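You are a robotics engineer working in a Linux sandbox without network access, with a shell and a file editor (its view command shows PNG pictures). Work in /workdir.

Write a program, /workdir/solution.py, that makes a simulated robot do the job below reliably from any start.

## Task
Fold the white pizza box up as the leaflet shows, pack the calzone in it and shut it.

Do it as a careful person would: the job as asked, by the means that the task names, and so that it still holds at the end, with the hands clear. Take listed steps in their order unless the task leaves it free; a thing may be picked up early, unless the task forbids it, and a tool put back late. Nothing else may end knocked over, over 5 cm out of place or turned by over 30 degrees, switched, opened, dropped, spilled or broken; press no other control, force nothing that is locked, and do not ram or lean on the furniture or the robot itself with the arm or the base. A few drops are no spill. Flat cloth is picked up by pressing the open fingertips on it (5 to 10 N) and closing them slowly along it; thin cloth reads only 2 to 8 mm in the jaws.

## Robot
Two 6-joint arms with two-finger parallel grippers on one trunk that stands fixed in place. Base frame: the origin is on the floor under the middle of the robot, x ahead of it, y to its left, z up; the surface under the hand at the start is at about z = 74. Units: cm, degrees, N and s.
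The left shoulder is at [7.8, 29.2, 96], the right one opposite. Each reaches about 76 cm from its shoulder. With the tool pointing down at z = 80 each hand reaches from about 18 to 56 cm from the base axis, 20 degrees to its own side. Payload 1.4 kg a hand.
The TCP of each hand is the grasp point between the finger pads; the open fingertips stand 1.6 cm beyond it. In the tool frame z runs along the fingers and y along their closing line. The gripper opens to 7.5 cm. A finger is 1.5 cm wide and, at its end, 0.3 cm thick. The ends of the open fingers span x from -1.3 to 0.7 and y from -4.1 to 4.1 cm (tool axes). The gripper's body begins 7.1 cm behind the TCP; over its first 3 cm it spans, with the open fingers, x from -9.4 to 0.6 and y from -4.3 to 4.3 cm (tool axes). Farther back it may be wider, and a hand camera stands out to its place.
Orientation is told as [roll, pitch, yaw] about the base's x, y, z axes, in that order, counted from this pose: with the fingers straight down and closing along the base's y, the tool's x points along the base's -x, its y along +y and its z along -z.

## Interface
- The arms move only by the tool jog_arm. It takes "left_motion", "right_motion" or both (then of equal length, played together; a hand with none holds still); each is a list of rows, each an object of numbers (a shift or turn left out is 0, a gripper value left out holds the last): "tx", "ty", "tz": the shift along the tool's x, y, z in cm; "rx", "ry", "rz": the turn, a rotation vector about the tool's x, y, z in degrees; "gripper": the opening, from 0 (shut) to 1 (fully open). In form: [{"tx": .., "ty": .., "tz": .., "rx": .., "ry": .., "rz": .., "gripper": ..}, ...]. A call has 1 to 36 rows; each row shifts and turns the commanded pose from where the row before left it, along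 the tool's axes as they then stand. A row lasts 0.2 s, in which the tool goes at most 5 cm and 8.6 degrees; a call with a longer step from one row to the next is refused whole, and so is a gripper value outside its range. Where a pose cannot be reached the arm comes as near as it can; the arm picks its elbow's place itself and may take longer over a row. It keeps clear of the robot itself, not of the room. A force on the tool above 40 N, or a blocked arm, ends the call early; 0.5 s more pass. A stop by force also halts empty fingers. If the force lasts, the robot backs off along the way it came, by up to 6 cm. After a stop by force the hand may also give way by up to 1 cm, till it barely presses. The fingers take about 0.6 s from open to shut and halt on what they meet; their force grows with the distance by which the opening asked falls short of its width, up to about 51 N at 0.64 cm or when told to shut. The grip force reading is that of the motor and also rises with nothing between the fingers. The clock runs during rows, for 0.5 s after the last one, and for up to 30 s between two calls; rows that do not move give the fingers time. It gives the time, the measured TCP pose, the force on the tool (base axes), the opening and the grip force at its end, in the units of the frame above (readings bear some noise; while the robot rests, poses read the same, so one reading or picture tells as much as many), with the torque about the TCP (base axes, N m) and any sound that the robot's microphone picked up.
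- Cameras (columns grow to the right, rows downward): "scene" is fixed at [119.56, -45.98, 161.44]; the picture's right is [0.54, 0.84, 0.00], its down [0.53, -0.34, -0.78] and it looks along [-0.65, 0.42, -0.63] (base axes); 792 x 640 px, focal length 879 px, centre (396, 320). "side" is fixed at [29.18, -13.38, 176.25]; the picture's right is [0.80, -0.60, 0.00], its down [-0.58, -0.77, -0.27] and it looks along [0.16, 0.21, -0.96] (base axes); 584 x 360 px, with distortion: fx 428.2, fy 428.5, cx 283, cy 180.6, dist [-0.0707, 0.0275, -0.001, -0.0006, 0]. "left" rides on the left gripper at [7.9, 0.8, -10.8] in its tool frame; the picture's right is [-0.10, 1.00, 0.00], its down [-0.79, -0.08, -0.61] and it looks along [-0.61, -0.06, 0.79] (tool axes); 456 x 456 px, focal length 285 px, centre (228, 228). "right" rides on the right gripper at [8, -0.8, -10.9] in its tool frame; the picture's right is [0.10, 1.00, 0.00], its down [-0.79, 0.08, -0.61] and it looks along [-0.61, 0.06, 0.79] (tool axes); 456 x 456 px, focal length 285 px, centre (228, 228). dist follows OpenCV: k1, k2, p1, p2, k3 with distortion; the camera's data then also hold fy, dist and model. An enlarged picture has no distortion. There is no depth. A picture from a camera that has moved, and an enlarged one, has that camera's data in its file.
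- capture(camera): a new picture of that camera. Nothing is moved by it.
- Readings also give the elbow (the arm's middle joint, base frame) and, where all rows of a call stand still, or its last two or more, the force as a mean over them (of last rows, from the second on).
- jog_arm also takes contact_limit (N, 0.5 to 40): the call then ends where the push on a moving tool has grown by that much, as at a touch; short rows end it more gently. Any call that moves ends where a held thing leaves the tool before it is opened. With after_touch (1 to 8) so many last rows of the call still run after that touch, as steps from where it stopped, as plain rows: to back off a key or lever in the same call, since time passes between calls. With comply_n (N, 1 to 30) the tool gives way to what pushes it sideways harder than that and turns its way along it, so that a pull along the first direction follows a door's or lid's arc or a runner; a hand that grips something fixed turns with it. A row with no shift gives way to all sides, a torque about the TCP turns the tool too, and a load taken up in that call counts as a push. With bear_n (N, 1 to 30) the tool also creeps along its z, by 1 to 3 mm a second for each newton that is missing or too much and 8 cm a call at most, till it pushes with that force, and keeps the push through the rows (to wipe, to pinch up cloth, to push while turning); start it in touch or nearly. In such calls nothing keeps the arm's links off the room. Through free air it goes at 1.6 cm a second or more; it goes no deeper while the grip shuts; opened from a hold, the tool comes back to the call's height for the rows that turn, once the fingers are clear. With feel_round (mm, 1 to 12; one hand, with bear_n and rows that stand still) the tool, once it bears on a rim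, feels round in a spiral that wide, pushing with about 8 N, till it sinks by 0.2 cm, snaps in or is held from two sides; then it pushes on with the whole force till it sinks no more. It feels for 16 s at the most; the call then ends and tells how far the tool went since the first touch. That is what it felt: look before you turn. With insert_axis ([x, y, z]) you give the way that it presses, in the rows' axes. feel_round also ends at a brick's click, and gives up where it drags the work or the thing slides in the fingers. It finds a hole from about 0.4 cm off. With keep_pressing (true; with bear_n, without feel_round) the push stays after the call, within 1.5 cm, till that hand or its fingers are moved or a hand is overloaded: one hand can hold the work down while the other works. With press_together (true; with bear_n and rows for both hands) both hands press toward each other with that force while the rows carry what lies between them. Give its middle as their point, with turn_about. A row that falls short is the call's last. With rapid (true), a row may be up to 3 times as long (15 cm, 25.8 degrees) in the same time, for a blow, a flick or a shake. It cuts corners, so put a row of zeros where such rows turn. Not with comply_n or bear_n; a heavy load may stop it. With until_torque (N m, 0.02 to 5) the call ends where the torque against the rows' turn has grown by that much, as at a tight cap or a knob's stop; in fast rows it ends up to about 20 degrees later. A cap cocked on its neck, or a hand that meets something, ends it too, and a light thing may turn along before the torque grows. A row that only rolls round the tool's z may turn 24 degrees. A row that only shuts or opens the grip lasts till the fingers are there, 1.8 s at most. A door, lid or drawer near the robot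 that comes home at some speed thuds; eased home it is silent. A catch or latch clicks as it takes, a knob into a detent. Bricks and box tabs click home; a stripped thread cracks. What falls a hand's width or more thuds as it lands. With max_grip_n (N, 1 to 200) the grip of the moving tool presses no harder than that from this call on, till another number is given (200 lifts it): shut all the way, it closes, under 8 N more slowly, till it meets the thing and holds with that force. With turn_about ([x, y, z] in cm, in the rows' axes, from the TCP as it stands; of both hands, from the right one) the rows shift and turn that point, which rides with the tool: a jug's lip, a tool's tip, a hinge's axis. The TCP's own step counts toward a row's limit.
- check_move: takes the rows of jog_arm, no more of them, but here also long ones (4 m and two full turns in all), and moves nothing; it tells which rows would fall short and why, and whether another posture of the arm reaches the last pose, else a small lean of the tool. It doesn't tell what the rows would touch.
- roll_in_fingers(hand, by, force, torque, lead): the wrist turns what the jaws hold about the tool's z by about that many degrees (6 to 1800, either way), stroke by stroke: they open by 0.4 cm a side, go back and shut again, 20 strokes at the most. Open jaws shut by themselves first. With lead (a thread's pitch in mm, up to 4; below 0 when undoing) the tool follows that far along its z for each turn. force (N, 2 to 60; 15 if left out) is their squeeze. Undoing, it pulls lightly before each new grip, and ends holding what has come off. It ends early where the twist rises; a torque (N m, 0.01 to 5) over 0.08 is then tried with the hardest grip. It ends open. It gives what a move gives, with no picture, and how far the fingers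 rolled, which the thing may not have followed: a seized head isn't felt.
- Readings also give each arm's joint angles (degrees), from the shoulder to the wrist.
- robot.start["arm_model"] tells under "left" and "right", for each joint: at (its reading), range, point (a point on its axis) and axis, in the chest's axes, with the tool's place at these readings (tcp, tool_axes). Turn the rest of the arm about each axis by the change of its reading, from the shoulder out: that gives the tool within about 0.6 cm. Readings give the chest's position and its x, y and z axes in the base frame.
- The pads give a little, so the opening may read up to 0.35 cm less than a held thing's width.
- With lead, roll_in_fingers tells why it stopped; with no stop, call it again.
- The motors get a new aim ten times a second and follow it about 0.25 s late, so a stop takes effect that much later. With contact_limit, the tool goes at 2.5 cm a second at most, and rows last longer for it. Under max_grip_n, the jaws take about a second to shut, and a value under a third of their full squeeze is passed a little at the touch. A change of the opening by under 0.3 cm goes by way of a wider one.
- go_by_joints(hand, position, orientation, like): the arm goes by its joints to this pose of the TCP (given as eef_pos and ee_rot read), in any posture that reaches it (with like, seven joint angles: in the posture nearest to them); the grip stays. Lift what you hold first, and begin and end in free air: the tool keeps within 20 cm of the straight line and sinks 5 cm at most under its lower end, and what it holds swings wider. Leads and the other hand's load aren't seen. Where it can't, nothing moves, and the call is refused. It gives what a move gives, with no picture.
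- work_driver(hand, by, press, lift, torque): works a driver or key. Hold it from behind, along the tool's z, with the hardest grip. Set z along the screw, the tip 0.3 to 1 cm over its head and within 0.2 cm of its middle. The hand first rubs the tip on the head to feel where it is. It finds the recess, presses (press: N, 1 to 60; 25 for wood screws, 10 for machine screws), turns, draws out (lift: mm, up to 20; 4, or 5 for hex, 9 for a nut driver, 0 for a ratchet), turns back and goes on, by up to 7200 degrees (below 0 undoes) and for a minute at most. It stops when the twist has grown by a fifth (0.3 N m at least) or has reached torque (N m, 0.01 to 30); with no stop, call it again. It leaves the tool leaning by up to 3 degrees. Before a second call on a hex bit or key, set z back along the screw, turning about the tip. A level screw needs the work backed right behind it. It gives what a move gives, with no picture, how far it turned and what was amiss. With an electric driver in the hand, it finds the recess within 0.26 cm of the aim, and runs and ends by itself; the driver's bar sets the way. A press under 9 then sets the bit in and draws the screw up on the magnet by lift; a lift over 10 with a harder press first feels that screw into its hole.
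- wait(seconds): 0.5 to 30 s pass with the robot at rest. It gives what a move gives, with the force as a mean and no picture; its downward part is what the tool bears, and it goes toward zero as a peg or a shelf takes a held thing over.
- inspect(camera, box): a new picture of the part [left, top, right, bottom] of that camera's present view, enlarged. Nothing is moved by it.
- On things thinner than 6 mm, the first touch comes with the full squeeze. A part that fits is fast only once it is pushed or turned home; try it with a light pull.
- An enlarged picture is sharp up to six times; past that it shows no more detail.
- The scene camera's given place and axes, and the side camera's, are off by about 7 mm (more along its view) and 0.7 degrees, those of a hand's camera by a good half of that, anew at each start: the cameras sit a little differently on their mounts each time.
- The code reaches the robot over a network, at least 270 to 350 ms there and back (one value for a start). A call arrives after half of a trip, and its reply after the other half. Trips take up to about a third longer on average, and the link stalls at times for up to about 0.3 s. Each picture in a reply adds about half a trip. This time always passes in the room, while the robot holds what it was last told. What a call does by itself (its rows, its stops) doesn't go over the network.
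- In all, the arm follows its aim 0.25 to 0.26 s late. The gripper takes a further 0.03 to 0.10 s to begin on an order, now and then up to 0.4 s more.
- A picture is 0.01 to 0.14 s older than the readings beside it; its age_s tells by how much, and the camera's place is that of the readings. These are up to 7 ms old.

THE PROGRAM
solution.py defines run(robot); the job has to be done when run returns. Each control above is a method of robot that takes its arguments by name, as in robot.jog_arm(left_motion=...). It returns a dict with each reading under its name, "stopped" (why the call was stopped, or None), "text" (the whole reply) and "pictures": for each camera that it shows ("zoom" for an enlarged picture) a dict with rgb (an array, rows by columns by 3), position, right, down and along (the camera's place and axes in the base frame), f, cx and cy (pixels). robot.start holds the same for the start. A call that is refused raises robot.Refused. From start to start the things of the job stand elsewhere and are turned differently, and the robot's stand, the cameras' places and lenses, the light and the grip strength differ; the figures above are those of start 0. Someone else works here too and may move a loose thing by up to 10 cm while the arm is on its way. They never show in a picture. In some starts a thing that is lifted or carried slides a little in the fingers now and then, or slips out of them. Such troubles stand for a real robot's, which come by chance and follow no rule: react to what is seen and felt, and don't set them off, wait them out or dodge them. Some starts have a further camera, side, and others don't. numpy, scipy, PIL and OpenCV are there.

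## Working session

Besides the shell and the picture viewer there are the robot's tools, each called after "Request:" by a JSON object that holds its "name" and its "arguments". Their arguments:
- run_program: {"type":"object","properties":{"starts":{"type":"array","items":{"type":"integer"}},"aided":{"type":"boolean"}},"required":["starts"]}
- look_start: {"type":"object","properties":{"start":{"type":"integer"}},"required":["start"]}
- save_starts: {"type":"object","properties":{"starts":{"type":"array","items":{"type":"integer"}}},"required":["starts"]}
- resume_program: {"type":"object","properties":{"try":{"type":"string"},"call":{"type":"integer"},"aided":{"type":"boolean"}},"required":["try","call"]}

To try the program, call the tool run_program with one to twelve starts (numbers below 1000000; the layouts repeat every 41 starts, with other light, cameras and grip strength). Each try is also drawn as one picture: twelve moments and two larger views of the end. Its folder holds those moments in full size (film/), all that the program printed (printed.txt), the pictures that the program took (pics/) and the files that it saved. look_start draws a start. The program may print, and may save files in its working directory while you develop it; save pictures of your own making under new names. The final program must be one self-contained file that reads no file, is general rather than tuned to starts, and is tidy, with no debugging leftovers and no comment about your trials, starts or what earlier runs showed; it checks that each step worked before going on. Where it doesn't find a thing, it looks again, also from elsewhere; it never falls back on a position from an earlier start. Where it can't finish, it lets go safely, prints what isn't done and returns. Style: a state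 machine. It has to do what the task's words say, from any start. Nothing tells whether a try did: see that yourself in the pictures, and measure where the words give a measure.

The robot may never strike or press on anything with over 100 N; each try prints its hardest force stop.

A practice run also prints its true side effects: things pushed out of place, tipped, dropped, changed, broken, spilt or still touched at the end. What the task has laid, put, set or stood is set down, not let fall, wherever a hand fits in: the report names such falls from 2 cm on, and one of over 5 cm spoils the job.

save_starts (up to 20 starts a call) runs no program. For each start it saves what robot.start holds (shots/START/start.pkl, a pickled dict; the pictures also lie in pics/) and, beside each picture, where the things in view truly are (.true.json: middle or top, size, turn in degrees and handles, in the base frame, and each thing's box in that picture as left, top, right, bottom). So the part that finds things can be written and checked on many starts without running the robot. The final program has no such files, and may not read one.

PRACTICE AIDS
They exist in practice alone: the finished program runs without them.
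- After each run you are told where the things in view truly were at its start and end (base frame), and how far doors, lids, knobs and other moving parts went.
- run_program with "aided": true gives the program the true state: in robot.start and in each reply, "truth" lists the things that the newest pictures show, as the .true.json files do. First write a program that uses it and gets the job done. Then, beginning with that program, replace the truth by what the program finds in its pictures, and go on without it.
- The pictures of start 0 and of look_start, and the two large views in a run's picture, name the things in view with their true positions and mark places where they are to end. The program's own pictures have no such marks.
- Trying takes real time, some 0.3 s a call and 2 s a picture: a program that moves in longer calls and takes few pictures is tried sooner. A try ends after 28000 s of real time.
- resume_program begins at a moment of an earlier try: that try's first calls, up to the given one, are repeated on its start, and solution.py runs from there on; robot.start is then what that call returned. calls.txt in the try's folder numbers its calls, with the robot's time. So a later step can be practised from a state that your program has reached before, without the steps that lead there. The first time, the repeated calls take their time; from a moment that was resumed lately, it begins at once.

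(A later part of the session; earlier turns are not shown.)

```bash
cd /workdir; cat src/f_work.py
```

```text
# ---------------------------------------------------------------- working with one hand while the other holds

PIN_FORCE = 16.0
SLIDE_FORCE = 9.0
HOVER = 8.5
PARKING = np.array([(swing, -22, 100, 70, 90, 0) for swing in (0, 20, 40, 60, 80)], float)
# The box before a stroke, the ways to do it, the ways to hold the card down meanwhile, the panels that the
# fingers may touch, the room that those sweep, and the points under which the table has to be.
Stroke = namedtuple('Stroke', 'box ways pins touched swept borne near', defaults=[()])


def pin_ways(spots, costs):
    """Shut fingers come down on one of some spots of the card and press on it."""
    axes = attitudes((0, 20, 40), 8, 6)
    tips = spots[:, None] + Z * bulge(axes, -Z)[:, None]
    tips = tips[:, :, None] + Z * np.array([HOVER, 3, 0, 0])[:, None]
    cost = np.asarray(costs)[:, None] + (lean_of(axes) / 35) ** 2
    return Ways(tips.reshape(-1, 4, 3), np.tile(axes, (len(spots), 1, 1))[:, None], np.zeros(4),
                -Z * np.array([0, 0, 0, PIN_FORCE])[:, None], cost.ravel())


class Bench:
    """Both arms at work on the box, among the things that are to stay as they are."""

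    def __init__(self, hands):
        self.hands, self.arms = hands, hands.arms
        self.box, self.things, self.edge, self.pin = None, [], None, None

    def travel(self, hand, end, gap, grip=FULL_GRIP, polite=True):
        """Take a free hand to a posture; the other makes way if it has to and can."""
        hands, arm, other = self.hands, self.arms[hand], OTHER[hand]

        def find():
            return route(arm, hands.joints(hand), end, gap, self.things, self.box.blocks(), hands.shells(other))

        stops = find()
        if stops is None and polite and not (self.pin and self.pin.hand == other):
            self.park(other, arm.shells(np.linspace(hands.joints(hand), end, 6), gap))
            stops = find()
        if stops is None:
            raise Trouble(f'no clear way for the {hand} arm')
        path, last = [], hands.joints(hand)
        for stop in stops:
            count = int(np.abs(stop - last).max() / 3) + 2
            path += [Pose(*arm.pose(q), gap, NO_FORCE) for q in np.linspace(last, stop, count)[1:]]
            last = stop
        hands.settle(hand)
        hands.move(hand, thinned(path), 4.5, max_grip_n=grip)
        hands.settle(hand)

    def park(self, hand, shells):
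        """Draw an arm up and back, well clear of these shells of the other."""
        if self.pin and self.pin.hand == hand:
            self.unpin()
        arm, gap = self.arms[hand], self.hands.goal[hand].gap
        places = PARKING * [1 if hand == 'left' else -1, 1, 1, 1, 1, 1]
        room = np.minimum(arm_gap(arm.shells(places, gap)[:, None], shells).min(1) - 6,
                          clearance(arm.balls(places, gap), self.things, self.box.blocks()))
        place = places[np.argmax(np.minimum(room, 3) - np.abs(places[:, 0]) / 60)]
        if np.abs(self.hands.joints(hand) - place).max() > 8:
            self.travel(hand, place, gap, polite=False)

    def approach(self, plan):
        self.travel(plan.hand, plan.q[0], plan.path[0].gap)

    def on_table(self, points):
        """How far points lie inside the table's near edge."""
        return points @ self.edge[0] - self.edge[1]

    def choose(self, stroke):
        """The cost of a stroke, the best plan for it, and that for the hand that holds the card down."""
        if self.on_table(stroke.borne).min() < 1:
            return np.inf, None, None
        best, card = (np.inf, None, None), stroke.box.blocks(stroke.touched)
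        for hand in HANDS:
            works = feasible(self.arms[hand], stroke.ways, self.things, card, stroke.swept, 30)
            if works and works[0].cost < best[0]:
                choice = (works[0].cost, works[0], None)
                if stroke.pins:
                    pins = feasible(self.arms[OTHER[hand]], stroke.pins, self.things, stroke.near or stroke.box.blocks(), most=600)
                    moments = np.arange(len(stroke.pins.gaps) - len(stroke.ways.gaps), len(stroke.pins.gaps))
                    choice = best_pair(works, pins, np.maximum(moments, 3))
                best = min(best, choice, key=lambda choice: choice[0])
        return best

    def begin(self, stroke):
        """Press the card down with one hand if the stroke needs it, and bring the other to the stroke's start."""
        _, work, pin = self.choose(stroke)
        if work is None:
            raise Trouble('the arms do not reach there')
        self.unpin()
        self.make_way(pin or work)
        if pin:
            self.approach(pin)
            self.hands.move(pin.hand, pin.path[1:2])
            self.hands.settle(pin.hand)
            self.pin = pin
            self.hands.move(pin.hand, pin.path[2:4], 1.5)
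        self.approach(work)
        return work

    def places(self):
        """The places that the box can be slid to in a straight line, and the effort of each."""
        box = self.box
        steps = np.array(list(itertools.product(range(-21, 22, 3), range(-21, 22, 3), range(-48, 49, 8))), float)
        rim = (box.rim() - box.middle)
        stand = box.at(np.array([-6, 6, 6, -6]), np.array([-6, -6, 6, 6])) - box.middle

        def room(steps):
            spin, middle = inverse(turn(Z, steps[:, 2])), (box.middle + steps * [1, 1, 0])[:, None]
            points = middle + rim @ spin
            return np.stack([block_gap(points, self.things).min(1) - 2.0, block_gap(points, [BEAM]).min(1) - 1.5,
                             np.linalg.norm(points[..., :2], axis=-1).min(1) - COLUMN - 1.5,
                             self.on_table(middle + stand @ spin).min(1) - 1.0], -1)

        now = np.minimum(room(np.zeros((1, 3))), 0)
        for share in (1, 0.5, 0.25, 0.75):
            steps = steps[(room(steps * share) >= now * (1 - share) - 0.1).all(1)]
        effort = np.hypot(np.hypot(steps[:, 0], steps[:, 1]) / 10, steps[:, 2] / 25)
        return [(effort[k], Box(box.middle + steps[k] * [1, 1, 0], box.yaw + steps[k, 2], box.angles))
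                for k in np.argsort(effort) if effort[k] > 0]

    def arrange(self, strokes, good=5.5):
        """Slide the box, if need be, to where the arms can do the strokes that strokes(box) yields."""
        def rate(box, limit):
            worst = 0
            for stroke in strokes(box):
                worst = max(worst, self.choose(stroke)[0])
                if worst >= limit:
                    break
            return worst

        best = (rate(self.box, np.inf), None, None)
        if best[0] < good:
            return False
        for effort, box in self.places():
            if effort + 1.5 >= best[0]:
                break
            cost = rate(box, best[0] - effort - 0.5) + effort + 0.5
            plans = (self.carry_plans(box) or self.slide_plans(box)) if cost < best[0] else None
            if plans:
                best = (cost, box, plans)
        if not np.isfinite(best[0]):
            raise Trouble('there is no place for the box where the arms reach it')
        if best[1]:
            (self.slide if len(best[2]) > 1 else self.carry)(best[2])
            self.box = best[1]
        return best[1] is not None

    def carry_plans(self, goal):
        """A plan for one hand to take a standing wall and draw the box to another place by it."""
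        stops = [self.box.toward(goal, share) for share in (0, 0, 0, 0.25, 0.5, 0.75, 1, 1, 1)]
        heights = np.array([HOVER - 2.5, 0, 0, 0.4, 0.4, 0.4, 0, 0, HOVER - 2.5])[:, None]
        gaps = np.array([4, 4, 0, 0, 0, 0, 0, 3, 3.0])
        plans = []
        for name in ('left side', 'right side', 'front wall'):
            if abs(self.box.angles[name] - 90) > 22:
                continue
            frames = [box.frame(name) for box in stops]
            hinge, out = PANELS[name].hinge, PANELS[name].out
            along = np.cross(out, Z)
            choices = list(itertools.product((0, -3.5, 3.5), range(-40, 41, 10), (1, -1)))
            tips = [[shift + axes @ (hinge + out * 2.6 + along * place) for axes, shift in frames] + Z * heights
                    for place, _, _ in choices]
            axes = [np.array([axes for axes, _ in frames]) @ tool(along * sin(tilt) - out * cos(tilt), Z * flip)
                    for _, tilt, flip in choices]
            ways = Ways(np.array(tips), np.array(axes), gaps, np.zeros((len(stops), 3)),
                        np.array([(place / 5) ** 2 + (tilt / 35) ** 2 for place, tilt, _ in choices]))
            card = {k: stops[k].blocks([name, 'wall top', 'inner wall']) for k in (1, 7)}
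            plans += [plan for hand in HANDS for plan in feasible(self.arms[hand], ways, self.things, [])
                      if all((block_gap(plan.balls[k], card[k]) - RADII).min() > 0.3 for k in card)]
        return sorted(plans, key=lambda plan: plan.cost)[:1]

    def carry(self, plans):
        plan, = plans
        self.unpin()
        self.make_way(plan)
        self.approach(plan)
        self.hands.move(plan.hand, plan.path[1:2], 2)
        self.hands.move(plan.hand, plan.path[2:3] * 5 + plan.path[3:7], 1.5, max_grip_n=30)
        self.hands.move(plan.hand, plan.path[7:8] * 4 + plan.path[8:], 2)
        self.hands.settle(plan.hand)

    def make_way(self, plan):
        """Park the other arm if it is near the path of this plan."""
        if arm_gap(plan.shells, self.hands.shells(OTHER[plan.hand])).min() < 7:
            self.park(OTHER[plan.hand], plan.shells)

    def slide_plans(self, goal):
        """Plans for both hands to press on the card, well apart, and take it to another place."""
        stops = [self.box.toward(goal, share) for share in (0, 0, 0, 0, 0.25, 0.5, 0.75, 1, 1, 1)]
        heights = np.array([HOVER, 3, 0, 0, 0, 0, 0, 0, 0, HOVER])
        forces = -Z * SLIDE_FORCE * np.array([0, 0, 0, 1, 1, 1, 1, 1, 0, 0])[:, None]
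        axes = attitudes((0, 20, 40), 8, 6)
        spots = np.array(list(itertools.product((-4.5, 0, 4.5), (-5, 0, 5))) + [
            (u, v) for v, name in ((-12, 'front wall'), (12, 'back wall')) for u in (-4, 4)
            if abs(self.box.angles[name]) < 4])
        tracks = np.stack([box.at(*spots.T, CARD) for box in stops], 1)
        tracks = tracks[self.on_table(tracks).min(1) > 2]
        tips = (tracks + Z * heights[:, None])[:, None] + Z * bulge(axes, -Z)[:, None, None]
        ways = Ways(tips.reshape(-1, len(stops), 3), np.tile(axes, (len(tracks), 1, 1))[:, None], np.zeros(len(stops)),
                    forces, np.tile((lean_of(axes) / 35) ** 2, len(tracks)))
        card = {k: stops[k].blocks() for k in (2, 7)}
        plans = [[plan for plan in feasible(self.arms[hand], ways, self.things, [], most=150)
                  if all((block_gap(plan.balls[k], card[k]) - RADII).min() > 0 for k in card)] for hand in HANDS]
        if not all(plans):
            return None
        left, right = (np.array([plan.balls[2, 0] for plan in side]) for side in plans)
        apart = np.linalg.norm(left[:, None] - right, axis=-1)
        cost, *pair = best_pair(*plans, np.arange(len(stops)), np.where(apart > 9, np.maximum(4 - apart / 4, 0) ** 2, np.inf))
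        return pair if np.isfinite(cost) else None

    def slide(self, plans):
        self.unpin()
        self.make_way(plans[0])
        for plan in plans:
            self.approach(plan)
        paths = {plan.hand: with_drag(plan.path) for plan in plans}
        for first, last in ((1, 2), (2, 4), (4, 8), (8, 10)):
            part = {hand: path[first:last] for hand, path in paths.items()}
            if first == 4:
                self.hands.track(part, free=Z)
            elif self.hands.play(part, 1.5 if first == 2 else 3):
                raise Trouble('sliding the box was stopped')
            if first in (1, 8):
                for hand in HANDS:
                    self.hands.settle(hand)

    def unpin(self):
        if self.pin:
            pin, self.pin = self.pin, None
            if arm_gap(pin.shells, self.hands.shells(OTHER[pin.hand])).min() < ARM_ROOM:
                self.pin = pin
                self.park(OTHER[pin.hand], pin.shells)
                self.pin = None
            self.hands.play({pin.hand: pin.path[2::-1]})
            self.hands.settle(pin.hand)


def with_drag(path):
    """A path for sliding, with the force that the table's friction takes."""
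    return [pose._replace(force=pose.force + unit(pose.tip - path[k - 1].tip) * 0.5 * SLIDE_FORCE * (4 <= k < 8))
            for k, pose in enumerate(path)]


def thinned(path):
    """Every pose of a dense path that a row at full speed would end on."""
    kept = [path[0]]
    for pose, after in zip(path[1:], path[2:]):
        if Hands.rows_for(kept[-1], after, 4.5) > 1:
            kept.append(pose)
    return kept + path[-1:]
```

```bash
cd /workdir; cat src/g_folds.py
```

```text
# ---------------------------------------------------------------- strokes on the card

def ray(out, fold, degrees):
    """The way that a panel points from its crease when it is folded so far."""
    degrees = np.asarray(degrees, float)[..., None]
    return out * cos(degrees) + fold * sin(degrees)


def pinch_ways(box, name, places=(0, -3, 3)):
    """One fingertip presses on the card while the other pinches a flat panel's edge up, which breaks its crease."""
    hinge, out, _ = box.crease(name)
    along = np.cross(out, Z)
    rolls = np.array([-3, -3, -3, -3, 0, 15, 30, 45, 45, 45, 0])
    rises = np.array([HOVER, 2, 0, 0, 0, 0, 0, 0, 0.5, 2.5, HOVER])
    forces = -Z * np.array([0, 0, 0, 18, 18, 18, 18, 18, 0, 0, 0])[:, None]
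    tips, axes, cost = [], [], []
    for place, tilt, flip in itertools.product(places, range(-40, 41, 10), (1, -1)):
        upright = tool(leaning(along, tilt), out * flip)
        middle = hinge + along * place + out * (width(name) + 0.6 - JAWS / 2) + Z * 0.75 * abs(sin(tilt))
        inner = middle - out * JAWS / 2 + Z * CARD / 2
        rolled = turn(along, np.maximum(rolls, 0) * (rises < HOVER))
        tips.append(inner + apply(rolled, middle - inner) + Z * rises[:, None] + out * np.r_[[0] * 9, 1, 2][:, None])
        axes.append(turn(along, rolls) @ upright)
        cost.append((tilt / 25) ** 2 + (place / 5) ** 2)
    return Ways(np.array(tips), np.array(axes), np.full(len(rolls), JAWS), forces, np.array(cost))


def sweep_ways(box, name, top, push, places=(0, -3, 3)):
    """Shut fingers take the raised edge of a panel up on their flank, and then over its crease with their tip."""
    hinge, out, _ = box.crease(name)
    edge, begin = width(name), box.angles[name]
    axes = attitudes((15, 25, 35, 45, 55))
    wedge = overhang(axes, -out)
    axes, wedge = axes[wedge > 0], wedge[wedge > 0]
    angles = np.r_[[begin] * 4, np.arange(begin, top - 8, 13), top]
    rays, normals = ray(out, Z, angles), ray(out, Z, angles + 90)
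    flank = np.maximum(angles, 90 - wedge[:, None])
    facing = ray(out, Z, flank + 90)
    lap = np.clip(edge * sin(begin) - 0.45 - bulge(axes, -Z), 0.3, 1.2)[:, None] + 0 * angles
    tips = hinge + rays * edge - ray(out, Z, flank) * lap[..., None] - normals * CARD / 2
    tips = tips - facing * bulge(axes[:, None], facing)[..., None]
    tips[:, :4] += out * np.array([1.8, 1.8, 1.3, 0.3])[:, None] + Z * np.array([HOVER - 1, 2, 0, 0])[:, None]
    forces = normals * np.interp(angles, (begin, begin + 20), (1, push))[:, None]
    forces = (forces - rays * np.interp(angles, (35, 80), (2.0, 0))[:, None]) * (np.arange(len(angles)) > 3)[:, None]
    tips = tips + (np.cross(out, Z) * np.array(places)[:, None])[:, None, None]
    cost = ((wedge - 10) / 15) ** 2 + (lean_of(axes) / 45) ** 2 + (np.array(places)[:, None] / 5) ** 2
    return Ways(tips.reshape(-1, len(forces), 3), np.tile(axes, (len(places), 1, 1))[:, None], np.zeros(len(forces)),
                forces, cost.ravel())


def ear_ways(box, name, top=158, push=2.0):
    """A fingertip takes an ear round low down, where its push does not tip the side wall over."""
    hinge, out, fold = box.crease(name)
    up = np.cross(out, fold) * np.sign(np.cross(out, fold)[2])
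    angles = np.r_[[min(box.angles[name], 60)] * 3, np.linspace(min(box.angles[name], 60), top, 11), top, top]
    backs = np.r_[2.2, 2.2, 1.6, [0] * 11, 1.5, 2.5]
    normals, rays = ray(out, fold, angles + 90), ray(out, fold, angles)
    contact = hinge + rays * 4.4 + up * 1.5
    contact[:, 2] = TABLE + np.maximum(contact[:, 2] - TABLE - 0.3, 1.2) + np.r_[HOVER, 2.5, [0] * 12, 0.5, HOVER - 1]
    base = attitudes((0, 15, 30, 45), 8, 12)[:, None]
    wanted = np.interp(angles, (60, 100, 130), (-18, -12, 0))
    tilt = np.zeros((len(base), len(angles)))
    spindles = np.cross(-up, normals)
    for _ in range(4):
        axes = Rotation.from_rotvec(np.radians(tilt)[..., None].reshape(-1, 1) * np.tile(spindles, (len(base), 1)))
        axes = axes.as_matrix().reshape(tilt.shape + (3, 3)) @ base
        tilt = np.maximum(tilt + wanted - overhang(axes, normals), 0)
    behind = CARD / 2 + backs + bulge(axes, normals) + 3.8 * np.tan(np.radians(np.maximum(-overhang(axes, normals), 0)))
    tips = contact - normals * behind[..., None] + Z * bulge(axes, -Z)[..., None]
    forces = normals * push * (backs == 0)[:, None]
    cost = (lean_of(axes).max(1) / 40) ** 2 + (tilt.max(1) / 40) ** 2
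    cost += (np.minimum(overhang(axes, normals), 0) ** 2).mean(1) / 12 ** 2
    return Ways(tips, axes, np.zeros(len(angles)), forces, cost)


def seat_ways(box, name):
    """The jaws take an ear and push it down to the base, which draws its side wall upright."""
    side = PANELS[name].parent
    stops = [box.folded({side: angle}) for angle in [box.angles[side]] * 3 + [91] * 4]
    spot = PANELS[name].hinge + PANELS[side].out * 3.3 + PANELS[name].out * 4.0
    tips = np.array([shift + axes @ spot for axes, shift in (stop.frame(name) for stop in stops)])
    tips += Z * np.array([HOVER - 2.5, 0, 0, 0, 0, 0, HOVER - 2.5])[:, None]
    across = box.frame(name)[0][:, 2]
    choices = list(itertools.product(range(-40, 41, 10), (-15, 0, 15), (1, -1)))
    axes = np.array([tool(-Z, across * flip) @ turn(Y, tilt) @ turn(X, lean) for tilt, lean, flip in choices])
    cost = np.array([(tilt / 30) ** 2 + (lean / 12) ** 2 for tilt, lean, _ in choices])
    return Ways(np.tile(tips, (len(axes), 1, 1)), axes[:, None], np.array([3, 3, 0, 0, 0, 2.5, 2.5]),
                -Z * np.array([0, 0, 0, 7, 0, 0, 0])[:, None], cost)


def inner_edge(box, wall, top, inner):
    """The middle of the inner wall's edge, with the three front creases folded so far."""
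    axes, shift = box.folded({'front wall': wall, 'wall top': top, 'inner wall': inner}).frame('inner wall')
    return shift + axes @ [0, -20.37, -CARD / 2]


def bend_of(box):
    return box.angles['wall top'] + box.angles['inner wall']


def raise_ways(box, places=(0, -3, 3)):
    """Shut fingers wedge in deep under the inner wall and lift the front wall by it.

    Then they push on close to the wall top, so that its crease is the one that gives.
    """
    wall, top, inner = (box.angles[name] for name in carried_by('front wall'))
    stages = [(wall, top, inner)] * 4 + [(wall, top + 5, max(inner + 5, 39 - top))]
    stages += [(angle, top + 10, max(inner + 10, np.interp(angle, (0, 22), (34, 50)) - top))
               for angle in (6, 13, 22, 35, 50, 65, 80, 92) if angle > wall + 3]
    lifted = len(stages)
    stages += [(92, angle, stages[-1][2]) for angle in np.linspace(stages[-1][1], 102 - stages[-1][2], 5)[1:]]
    walls, slopes = np.array(stages)[:, 0], np.sum(stages, 1)
    axes = attitudes((15, 25, 35, 45, 55))
    wedge = overhang(axes, box.v)
    axes, wedge = axes[wedge > 8], wedge[wedge > 8]
    flank = np.maximum(slopes, 90 - wedge[:, None])
    facing = ray(-box.v, Z, flank + 90)
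    edges = np.array([inner_edge(box, *stage) for stage in stages])
    lap = (edges[:, 2] - TABLE - 0.5 - bulge(axes, -Z)[:, None]) / sin(np.minimum(flank, 90))
    tips = edges - ray(-box.v, Z, flank) * np.minimum(lap, 4.0)[..., None]
    tips -= facing * bulge(axes[:, None], facing)[..., None]
    tips[:, :4] += -box.v * np.array([1.8, 1.8, 1.3, 0.3])[:, None] + Z * np.array([HOVER, 2, 0, 0])[:, None]
    forces = ray(-box.v, Z, walls + 110) * np.interp(walls, (0, 13), (2, 4.5))[:, None]
    forces[:5], forces[lifted:] = 0, ray(-box.v, Z, slopes[lifted:] + 80) * np.array([10, 13, 14, 14])[:, None]
    tips = tips + (box.u * np.array(places)[:, None])[:, None, None]
    cost = ((wedge - 22) / 15) ** 2 + (lean_of(axes) / 45) ** 2 + (np.array(places)[:, None] / 5) ** 2
    return Ways(tips.reshape(-1, len(forces), 3), np.tile(axes, (len(places), 1, 1))[:, None], np.zeros(len(forces)),
                forces, cost.ravel())


def roll_ways(box):
    """One finger rolls the inner wall over the ears and down, while the other backs the front wall."""
    flank = max(box.angles['front wall'] + bend_of(box), 80)
    touch = inner_edge(box, *(box.angles[name] for name in carried_by('front wall'))) - ray(-box.v, Z, flank) * 2.3
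    clear = touch - ray(-box.v, Z, flank + 90) * 1.8
    # The leading fingertip's v and height, the lean of the tool, and the push inward and downward.
    vs, heights, leans, inward, downward = np.array([
        (-9.0, 7.8, 30, 1.5, 0), (-7.2, 7.5, 30, 2, 1), (-5.9, 6.8, 30, 3, 3), (-5.7, 5.8, 30, 3, 6),
        (-5.7, 4.7, 26, 3, 6), (-6.0, 3.7, 19, 3, 6), (-6.6, 2.8, 11, 3, 6), (-7.3, 2.1, 4, 3, 7),
        (-7.9, 1.7, 0, 3, 8), (-8.3, 1.5, 0, 3, 9)]).T
    leads = np.concatenate([[clear + Z * 5, clear + Z * 2, clear, touch], box.at(0, vs, heights)])
    leans = np.r_[[leans[0]] * 4, leans]
    gaps = np.r_[[4.1] * 6, (vs[2:] + 9.4) / cos(leans[6:])]
    closing = ray(box.v, Z, leans)
    tips = leads - closing * gaps[:, None] / 2
    forces = np.concatenate([np.zeros((4, 3)), box.v * inward[:, None] - Z * downward[:, None]])
    upright = tool(leaning(box.v, leans), closing)
    choices = list(itertools.product(range(-40, 41, 10), (0, 180)))
    axes = np.array([upright @ turn(Y, tilt) @ turn(Z, flip) for tilt, flip in choices])
    tilts = np.array(choices)[:, 0]
    return Ways(tips + 0.75 * np.abs(sin(tilts))[:, None, None] * Z, axes, gaps, forces, (tilts / 25) ** 2)


def spots_on(box, us, vs, best, more=()):
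    us, vs = np.array(list(itertools.product(us, vs)) + list(more)).T
    return pin_ways(box.at(us, vs, CARD), (np.hypot(us - best[0], vs - best[1]) / 8) ** 2)


def pinch(box, name):
    hinge, out, _ = box.crease(name)
    return Stroke(box, pinch_ways(box, name), None, carried_by(name), (), hinge + out * np.array([[-2], [width(name) + 1]]))


def side_sweep(box, side):
    name, s = f'{side} side', SIDES[side]
    return Stroke(box, sweep_ways(box, name, 152, 5), spots_on(box, [s, -s, -3 * s], [-5, 0, 5], (-2 * s, 0)),
                  carried_by(name), (), box.at(np.array([-5, 5]), 0))


def ear_sweep(box, side, end):
    s, e = SIDES[side], ENDS[end]
    pins = spots_on(box, [-4.5, 0, 4.5], [-5 * e, 0, 4 * e], (0, 0), [(-4 * s, 12 * e), (-4, -12 * e), (4, -12 * e)])
    return Stroke(box, ear_ways(box, f'{side} {end} ear'), pins, carried_by(f'{side} side'), (), box.at(np.array([-5, 5]), 0))


def front_stroke(box, ways):
    touched = carried_by('front wall') + ['left front ear', 'right front ear']
    swept = box.folded({'front wall': 90}).blocks(set(PANELS) - {'front wall'})
    return Stroke(box, ways(box), spots_on(box, [-4, 0, 4], [1, 3, 5], (0, 2)), touched, swept,
                  box.at(np.array([-5, 5]), 0))


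def seat(box, side):
    return Stroke(box, seat_ways(box, f'{side} front ear'), None, carried_by(f'{side} side'), (), box.at(np.array([-5, 5]), -8))


def lid_sweep(box, name, top):
    out = PANELS[name].out
    middle = PANELS[name].hinge - out * 9.5
    spots = [(middle + out * a + np.cross(out, Z) * b)[:2] for a in (-3, 0, 1.5) for b in (-4, 0, 4)]
    pins = spots_on(box, [], [], middle[:2], spots)
    return Stroke(box, sweep_ways(box, name, top, 5), pins, [name], (), box.at(*np.array([middle, PANELS[name].hinge]).T))


def lid_stages(box, slopes):
    """The box with its lid at these slopes: the back wall rises first, then the lid's own crease gives."""
    wall, lid = box.angles['back wall'], box.angles['lid']
    return [box.folded({'back wall': min(slope - lid, 90), 'lid': max(lid, slope - 90)})
            for slope in np.maximum(slopes, wall + lid)]


def slope_of(box):
    return box.angles['back wall'] + box.angles['lid']


def hoist_ways(box, top=58):
    """The jaws take a standing wing and lift the lid by it; the wing turns between the pads."""
    slopes = np.maximum(np.r_[0, 0, 0, np.linspace(0, top, 7)[1:], top, top], slope_of(box))
    stages = lid_stages(box, slopes)
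    gaps = np.r_[3, 3, [0] * 7, 2.5, 2.5]
    tips, axes, cost = [], [], []
    for side, far, first, last, flip in itertools.product(SIDES, (21.5, 24), range(-40, 21, 15), range(-20, 31, 10), (1, -1)):
        frames = [stage.frame(f'{side} lid wing') for stage in stages]
        poses = np.array([tool(leaning(box.v, lean), normal[:, 2] * flip) for lean, (normal, _) in
                          zip(np.interp(slopes, (0, top), (first, last)), frames)])
        way = np.array([shift + normal @ [10.2 * SIDES[side], far, 0] for normal, shift in frames])
        way[0] += Z * (HOVER - 1)
        way[-1] -= poses[-1][:, 2] * 4
        tips.append(way)
        axes.append(poses)
        cost.append((first / 35) ** 2 + (last / 60) ** 2)
    ways = Ways(np.array(tips), np.array(axes), gaps, np.zeros((len(slopes), 3)), np.array(cost))
    return clear_of(ways, [stage.blocks(['left lid wing', 'right lid wing']) for stage in stages], 0)


# The slope of the lid; v and height of the tucking fingertip; how far up its flank the flap's edge lies; its push.
TUCK = np.array([(154, -11.4, 6.9, 2, 0), (154, -10.0, 6.9, 3, 1), (154, -8.5, 6.9, 2, 2), (155, -7.3, 6.9, 1.5, 2),
                 (159, -7.2, 6.8, 0.6, 2), (163, -7.1, 6.7, 0, 2), (166, -7.3, 6.6, 0, 2), (170, -7.6, 6.6, 0, 1.5),
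                 (172, -10.5, 7.2, 0, 0), (176, -12, 8, 0, 0), (180, -13, 10, 0, 0), (180, -13, 12, 0, 0)])


def push_ways(box, places=(0, -3, 3)):
    """Shut fingers come from behind the lid and push it shut, with their flank on its edge and then with their tip."""
    begin = slope_of(box)
    slopes = np.r_[[begin] * 3, np.arange(begin, TUCK[0, 0] - 4, 10), TUCK[0, 0], TUCK[:, 0]]
    edges = np.array([shift + axes @ [0, 31.79, -CARD / 2] for axes, shift in
                      (stage.frame('lid') for stage in lid_stages(box, slopes))])
    axes = attitudes((15, 25, 35, 45, 55))
    wedge = overhang(axes, -box.v)
    axes, wedge = axes[wedge > 10], wedge[wedge > 10]
    flank = np.maximum(slopes, 90 - wedge[:, None])
    facing = ray(box.v, Z, flank + 90)
    tips = edges - ray(box.v, Z, flank) * np.minimum(edges[:, 2:] - TABLE - 1.2, 3.5) - facing * bulge(axes[:, None], facing)[..., None]
    tips[:, :3] += box.v * np.array([3.5, 3, 1.2])[:, None] + Z * np.array([8, 0, 0])[:, None]
    tips[:, -1] += Z * 7
    forces = ray(box.v, Z, slopes + 90) * np.r_[0, 0, 0, 0, [1.2] * (len(slopes) - 6), 6, 0][:, None]
    tips = tips + (box.u * np.array(places)[:, None])[:, None, None]
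    cost = ((wedge - 30) / 25) ** 2 + (lean_of(axes) / 45) ** 2 + (np.array(places)[:, None] / 4) ** 2
    return Ways(tips.reshape(-1, len(forces), 3), np.tile(axes, (len(places), 1, 1))[:, None], np.zeros(len(forces)),
                forces, cost.ravel())


def tuck_ways(box):
    """Shut fingertips back the front wall while the lid comes over; then their flank bends its flap in behind that wall."""
    _, vs, heights, laps, pushes = np.r_[[(0, -13.5, 10.5, 0, 0), (0, -12.3, 3.2, 0, 0), (0, -9.9, 3.2, 0, 0),
                                          (0, -9.4, 3.2, 0, 0)], TUCK].T
    axes = attitudes((15, 25, 35, 45, 55))
    wedge = overhang(axes, box.v)
    axes, wedge = axes[(wedge > 8) & (wedge < 32)], wedge[(wedge > 8) & (wedge < 32)]
    ahead = laps * np.tan(np.radians(wedge))[:, None] - bulge(axes, box.v)[:, None]
    return Ways(box.at(0, vs + ahead, heights), axes[:, None], np.zeros(len(vs)), box.v * pushes[:, None],
                ((wedge - 20) / 12) ** 2 + (lean_of(axes) / 45) ** 2)


def hoist(box):
    return Stroke(box, hoist_ways(box), spots_on(box, [-4, 0, 4], [-4, -1, 2], (0, -1)), carried_by('lid'), (),
                  box.at(np.array([-5, 5]), 0), lid_stages(box, [65])[0].blocks())


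def shut(box):
    return Stroke(box, push_ways(box), tuck_ways(box), carried_by('lid'), (), box.at(np.array([-5, 5]), 0),
                  box.blocks(carried_by('front wall')))


BOARD = 1.2


def pick_ways(middle, yaw):
    """The jaws come down on both long sides of the calzone, and lift it."""
    choices = np.array(list(itertools.product((0, -1.5, 1.5), (0, -12, 12), range(-60, 61, 10), range(-24, 25, 6), (0, 180))))
    place, skew, tilt, lean, flip = choices.T
    axes = turn(Z, yaw + skew) @ turn(X, lean) @ turn(Y, tilt) @ turn(Z, flip) @ DOWN
    low = 0.35 + JAWS / 2 * np.abs(axes[:, 2, 1]) + 0.75 * np.abs(axes[:, 2, 0])
    tips = np.r_[middle[:2], TABLE + BOARD] + level(yaw) * place[:, None] + Z * low[:, None]
    tips = tips + (axes[..., 2] * [1, 1, 0]) * 0.8
    back = unit(Z - axes[..., 2])
    tips = np.stack([tips + back * 7.5, tips + back * 3, tips, tips + back * 8], 1)
    cost = (place / 2) ** 2 + (skew / 14) ** 2 + (tilt / 45) ** 2 + (lean / 9) ** 2
    return Ways(tips, axes[:, None], np.full(4, JAWS), np.zeros((4, 3)), cost)


def put_ways(box, grip, middle):
    """The calzone, whose middle lay there when it was gripped so, goes down on the base in any direction."""
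    spins = turn(Z, np.arange(0, 360, 10))
    spots = box.at(0, np.array([0, -1.2, 1.2]), CARD - BOARD)
    tips = spots[:, None] + apply(spins, grip.tip - np.r_[middle[:2], TABLE])
    tips = tips[:, :, None] + Z * np.array([9.5, 2, 0, 0, 9.5])[:, None]
    axes = np.tile(spins @ grip.axes, (len(spots), 1, 1))[:, None]
    return Ways(tips.reshape(-1, 5, 3), axes, np.array([5.5, 5.5, 5.5, JAWS, JAWS]), np.zeros((5, 3)),
                np.repeat([0, 0.5, 0.5], len(spins)))
```

```bash
cd /workdir; cat dev.py; cat s36.py; cat why.py; cat lg; cat mz.py
```

```text
import builtins, pickle, time
from core import *
import core, tools
np.set_printoptions(suppress=True,precision=2,linewidth=200)
def print(*a):
    with open('log.txt','a') as f: builtins.print(*a,file=f)
core.print=print
CAL={22:{'left':([-0.8,-0.44,-0.02,0.71,-0.18,1.1],[0,0.02,0.09,0.68,0.07,0.79]),'right':([1.25,-4.26,4.09,-5.53,0.61,-1.45],[0,0.24,-0.1,0.22,2.13,0.4])}}
def start(n): return pickle.load(open(f'/workdir/shots/{n}/start.pkl','rb'))
def things22():
    return leaflet_blocks((52,40),-45)+board_blocks((62.6,-18),-135)
class Spy:
    def __init__(s,robot): s.r=robot; s.start=robot.start; s.Refused=robot.Refused; s.truth={}; s.n=0; s.take(robot.start)
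    def take(s,r):
        for t in r.get('truth') or []: s.truth[t['name'].replace('white pizza box ','').replace('white pizza ','')]=t
    def __getattr__(s,k):
        def f(**a):
            r=getattr(s.r,k)(**a); s.n+=1; s.take(r)
            extra=[l[:200] for l in r['text'].split('\n') if l and not l.startswith(('time','left_','right_','chest','stops so far')) and 'joints allow' not in l]
            if extra and k in('jog_arm','wait'): print('  !!',s.n,extra)
            return r
        return f
def short(k): return ''.join(w[0] for w in k.split())
class Dev(Bench):
    def __init__(s,robot,n=22,base=0):
        s.spy=Spy(robot); s.spy.n=base; s.st=start(n); super().__init__(Hands(s.spy,s.st))
        for h in HANDS:
            s.arms[h].offsets=s.arms[h].signs*CAL[n][h][0]; s.arms[h].sag=np.array(CAL[n][h][1]); s.hands.settle(h)
        s.things=things22(); s.edge=(level(45),14); s.look()
    def look(s,tag='',cam='scene',hand=None,brief=False):
        for c in cam.split(): s.hands.note(s.spy.capture(camera=c))
        t=s.spy.truth; b=t['box']; yaw=b['yaw']
        if 'front wall' in t and 'back wall' in t and abs(b['tilt'])<3:
            y=bearing(np.array(t['back wall']['pivot'])-t['front wall']['pivot'])-90
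            if abs(wrap(y-yaw))<1: yaw=y
        s.box=Box(b['centre'],yaw,{k:v['now'] for k,v in t.items() if 'now' in v})
        x=''; old=getattr(s,'shown',{}); s.shown=dict(s.box.angles)
        if brief:
            g=s.hands.goal[hand]; print(f'#{s.spy.n}',tag,'tip',((s.hands.pose(hand)[0]-s.box.middle)@s.box.axes).round(1),'lag',((g.tip-s.hands.pose(hand)[0])@s.box.axes).round(1),' '.join(f'{short(k)}={v:.0f}' for k,v in s.box.angles.items() if abs(v-old.get(k,0))>.7),f"tilt{b['tilt']}"*(b['tilt']>1)); return
        if hand:
            g=s.hands.goal[hand]; f=lambda v,n=1:'('+' '.join(f'{x:.{n}f}' for x in v)+')'; B=s.box
            x=f"{hand[0]} tip{f((s.hands.pose(hand)[0]-B.middle)@B.axes)} goal{f((g.tip-B.middle)@B.axes)} F{f(np.array(s.hands.reply[hand+'_contact_force'])@B.axes,0)} g{s.hands.opening(hand)}"
        print(f"#{s.spy.n} t{s.hands.reply['time']:.0f} {tag} {x} box({b['centre'][0]},{b['centre'][1]},{yaw:.1f},{b['tilt']})",' '.join(f'{short(k)}={v:.0f}' for k,v in s.box.angles.items() if abs(v)>1))
    def tell(s,p):
        a=p.path[len(p.path)//2].axes; print(f'   {p.hand} cost {p.cost:.1f} z',a[:,2]@s.box.axes,'x',a[:,0]@s.box.axes,'pin',s.pin and ((s.pin.path[-1].tip-s.box.middle)@s.box.axes,s.pin.path[0].axes[:,2]@s.box.axes))
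    def zoom(s,P,size,cam='scene'):
        c=s.st['pictures'][cam]; uv=tools.project(c,np.array(P)); w=size*c['f']/np.dot(np.array(P)-c['position'],c['along'])/2; H,W=c['rgb'].shape[:2]
        s.spy.inspect(camera=cam,box=[int(max(0,uv[0]-w)),int(max(0,uv[1]-w*H/W)),int(min(W,uv[0]+w)),int(min(H,uv[1]+w*H/W))])
    def arr(s,f,**k):
        for _ in range(3):
            t=time.process_time()
            if not s.arrange(f,**k): return
            print('  slid to',s.box.middle,s.box.yaw,round(time.process_time()-t)); s.look('slid')
            if all(np.isfinite(s.choose(k)[0]) for k in f(s.box)): return
    def tracing(s,cam=True):
        def f(poses,lags,extra):
            for (h,l),p in zip(lags.items(),poses):
                s.look('F'+str(((p.force+extra[h])@s.box.axes).round(1)),h,h,True)
        s.hands.trace=f
    def pinch(s,name):
        p=s.begin(pinch(s.box,name)); H=s.hands; h=p.hand; P=p.path
        H.move(h,P[1:2]); H.settle(h)
        H.move(h,[P[2],P[3],P[3]],1.0); H.move(h,[P[3]._replace(gap=0)]*5+[q._replace(gap=0) for q in P[4:8]],1.5,max_grip_n=14); s.look('rolled',h,h)
        ease=P[7]._replace(force=P[7].force*.3)
        H.move(h,[ease]*5+P[8:],2.5,max_grip_n=200); H.settle(h); s.look('pinched '+name)
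    def sweep(s,stroke,holds=()):
        p=s.begin(stroke); s.tell(p); H=s.hands; h=p.hand; P=p.path
        H.move(h,P[1:2]); H.settle(h); H.move(h,P[2:5],1.0); H.track({h:P[5:]}); s.look('top',h,h)
        for t in holds: H.wait(t)
        if holds: s.look('held',h,h)
        back=[q._replace(force=NO_FORCE,tip=q.tip-unit(q.force)*.3) for q in P[:6:-1]]
        H.move(h,back+[P[0]],1.8); H.settle(h); s.look('swept')
    def ear(s,stroke,hold=0):
        p=s.begin(stroke); s.tell(p); H=s.hands; h=p.hand; P=p.path
        H.move(h,P[1:2]); H.settle(h)
        H.move(h,P[2:4],1.0); H.track({h:P[4:14]},4); s.look('top',h,h)
        if hold: H.wait(hold)
        H.move(h,P[14:],1.5); H.settle(h); s.look('folded')
    def hoist(b):
        H=b.hands; p=b.begin(hoist(b.box)); b.tell(p); h=p.hand; P=p.path
        H.move(h,P[1:2],2); H.move(h,P[2:3]*5,max_grip_n=12); b.look('gripped',h,h)
        H.move(h,[q._replace(force=Z*2) for q in P[3:-2]],1.5); b.look('up',h,h); H.wait(8)
        H.move(h,P[-4:-6:-1],1.5); H.move(h,[P[-5]._replace(gap=2.5)]*4+[P[-5]._replace(gap=2.5,tip=P[-5].tip+Z*8)],max_grip_n=200); H.settle(h); b.look('hoisted'); b.unpin()
    def pack(b):
        H=b.hands; mid=np.array([62.6,-18,0]); things=b.things[:2]; h='right'; arm=b.arms[h]
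        for p in feasible(arm,pick_ways(mid,-144),things,b.box.blocks()):
            puts=feasible(arm,put_ways(b.box,p.path[2],mid),things,b.box.blocks())
            if puts: break
        b.tell(p); b.make_way(p); b.make_way(puts[0]); b.things=things; b.approach(p); P=p.path
        H.move(h,P[1:2]); H.settle(h); H.track({h:P[2:3]},4)
        H.move(h,[H.goal[h]._replace(gap=0)]*9,max_grip_n=5)
        H.move(h,[P[3]._replace(gap=0)],1.5,max_grip_n=5)
        Q=puts[0].path; b.travel(h,puts[0].q[0],0,5); H.move(h,[q._replace(gap=0) for q in Q[1:3]],1.5,max_grip_n=5)
        H.move(h,[Q[3]]*4+Q[4:],2); H.settle(h); b.look('PACKED'); b.things=things22()[:3]
    def shut(b):
        H=b.hands; p=b.begin(shut(b.box)); b.tell(p); h=p.hand; P=p.path; o=OTHER[h]; Q=b.pin.path[4:]; n=len(Q)
        H.move(h,P[1:2]); H.settle(h); H.move(h,P[2:4],1.0); H.track({h:P[4:-n]},3); b.look('top',h,h)
        for k,(a,c) in enumerate(zip(P[-n:],Q)):
            if 0<=k<8: H.track({h:[a],o:[c]},3)
            else: H.play({h:[a]*2,o:[c]*2},1.5)
            b.look(f'k{k} at {b.spy.truth["box"]["centre"]}',o,o,True)
            if k in(3,7): b.zoom(b.box.at(0,-5,6),35)
        b.pin=None; H.wait(20); b.look('end'); b.zoom(b.box.at(0,-5,6),35)
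import sys; sys.path.insert(0,'/workdir')
from dev import *
def run(robot):
    b=Dev(robot); H=b.hands
    try:
        def crack(name):
            b.arr(lambda box:[pinch(box,name)])
            for k in range(4):
                b.pinch(name); A=b.box.angles
                if sum(A[n] for n in ([name] if name!='inner wall' else carried_by('front wall')))>20: break
        crack('inner wall')
        for side in SIDES:
            crack(side+' side'); b.arr(lambda box:[side_sweep(box,side)]); b.sweep(side_sweep(b.box,side),(25,))
        b.unpin(); b.look('WALLS')
        todo=[(s,e) for e in ENDS for s in SIDES]
        while todo:
            todo.sort(key=lambda k:b.choose(ear_sweep(b.box,*k))[0]); k=todo.pop(0); print(k)
            b.arr(lambda box:[ear_sweep(box,*k)]); b.ear(ear_sweep(b.box,*k),15)
        b.unpin(); b.look('EARS'); b.zoom(b.box.at(0,0,3),40)
        b.arr(lambda box:[front_roll(box)])
        b.look('before roll')
        p=b.begin(front_roll(b.box)); b.tell(p); h=p.hand; P=p.path; b.look('at start'); b.tracing()
        H.move(h,P[1:2]); H.settle(h); H.move(h,P[2:5],1.0); H.track({h:P[5:]},max_grip_n=25); b.zoom(b.box.at(0,-8,3),30)
        H.move(h,[H.goal[h]._replace(gap=0)]*5,max_grip_n=40); b.look('squeezed',h,h)
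        H.move(h,[P[-1]._replace(gap=3,force=NO_FORCE)]*3+[P[-1]._replace(gap=3,force=NO_FORCE,tip=P[-1].tip+Z*8)]); H.settle(h); b.look('done'); b.zoom(b.box.at(0,-8,3),30)
        b.unpin()
    except Trouble as e: print('TROUBLE',e)
from dev import *
from builtins import print
def why(b,k):
    card=k.box.blocks(k.touched); out=[]
    for h in HANDS:
        arm=b.arms[h]; w=k.ways; axes=np.broadcast_to(w.axes,w.tips.shape+(3,))
        q,room=arm.solve(w.tips,axes); r=room.min(1); j=np.abs(np.diff(q,axis=1)).max((1,2))<60; best=np.argmax(r)
        m=np.argmin(room[best]); lim=np.minimum(q[best,m]-arm.limits[:,0],arm.limits[:,1]-q[best,m])
        P=feasible(arm,w,b.things,card,k.swept)
        s=f'{h[0]}: ik {((r>3)&j).sum()}/{len(r)} best {r.max():.0f}@{m} j{lim.argmin()+1}:{lim.min():.0f} clear {len(P)}'
        g=(r>3)&j
        if g.any() and not P:
            B=arm.balls(q[g],w.gaps); f=lambda t,c,sw:clearance(B,t,c,sw).min(1).max()
            s+=f' [none {f([],[],()):.1f} things {f(b.things,[],()):.1f} card {f([],card,()):.1f} swept {f([],[],k.swept):.1f}]'
        if k.pins is not None: s+=f' pins {len(feasible(arm,k.pins,b.things,k.box.blocks(),most=120))}'
        out.append(s)
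    print('  ',' | '.join(out),'=> %.1f'%b.choose(k)[0])
def bench(n=22):
    st=start(n)
    class R: start=st
    b=Bench(Hands(R,st)); b.things=things22(); b.edge=(level(45),14); return b
#!/bin/bash
d=$(ls -d /workdir/runs/* | tail -${1:-1} | head -1); echo $d; sed -E 's/fw=90 wt=(79|80) iw=(99|100) ls=89 (lfe=90 )?lbe=9. rs=89( rfe=90)?//; s/ rbe=95//' $d/log.txt | cut -c1-220; date
import sys
from tools import *
d=sorted(glob.glob('runs/*'))[-1] if sys.argv[1]=='-' else glob.glob(f'runs/{sys.argv[1]}*')[0]
pat=sys.argv[2]; f=sorted(glob.glob(f'{d}/pics/*{pat}*.png')); f=[x for x in f if '/000_' not in x]
sel=eval('f['+sys.argv[3]+']') if len(sys.argv)>3 and ':' in sys.argv[3] else [f[int(i)] for i in sys.argv[3].split(',')] if len(sys.argv)>3 else f
cols=int(sys.argv[4]) if len(sys.argv)>4 else 3; sc=float(sys.argv[5]) if len(sys.argv)>5 else 0.6
montage(sel,'v/m.png',min(cols,len(sel)),sc,[os.path.basename(x)[:-4] for x in sel]); print(d,len(f))
```

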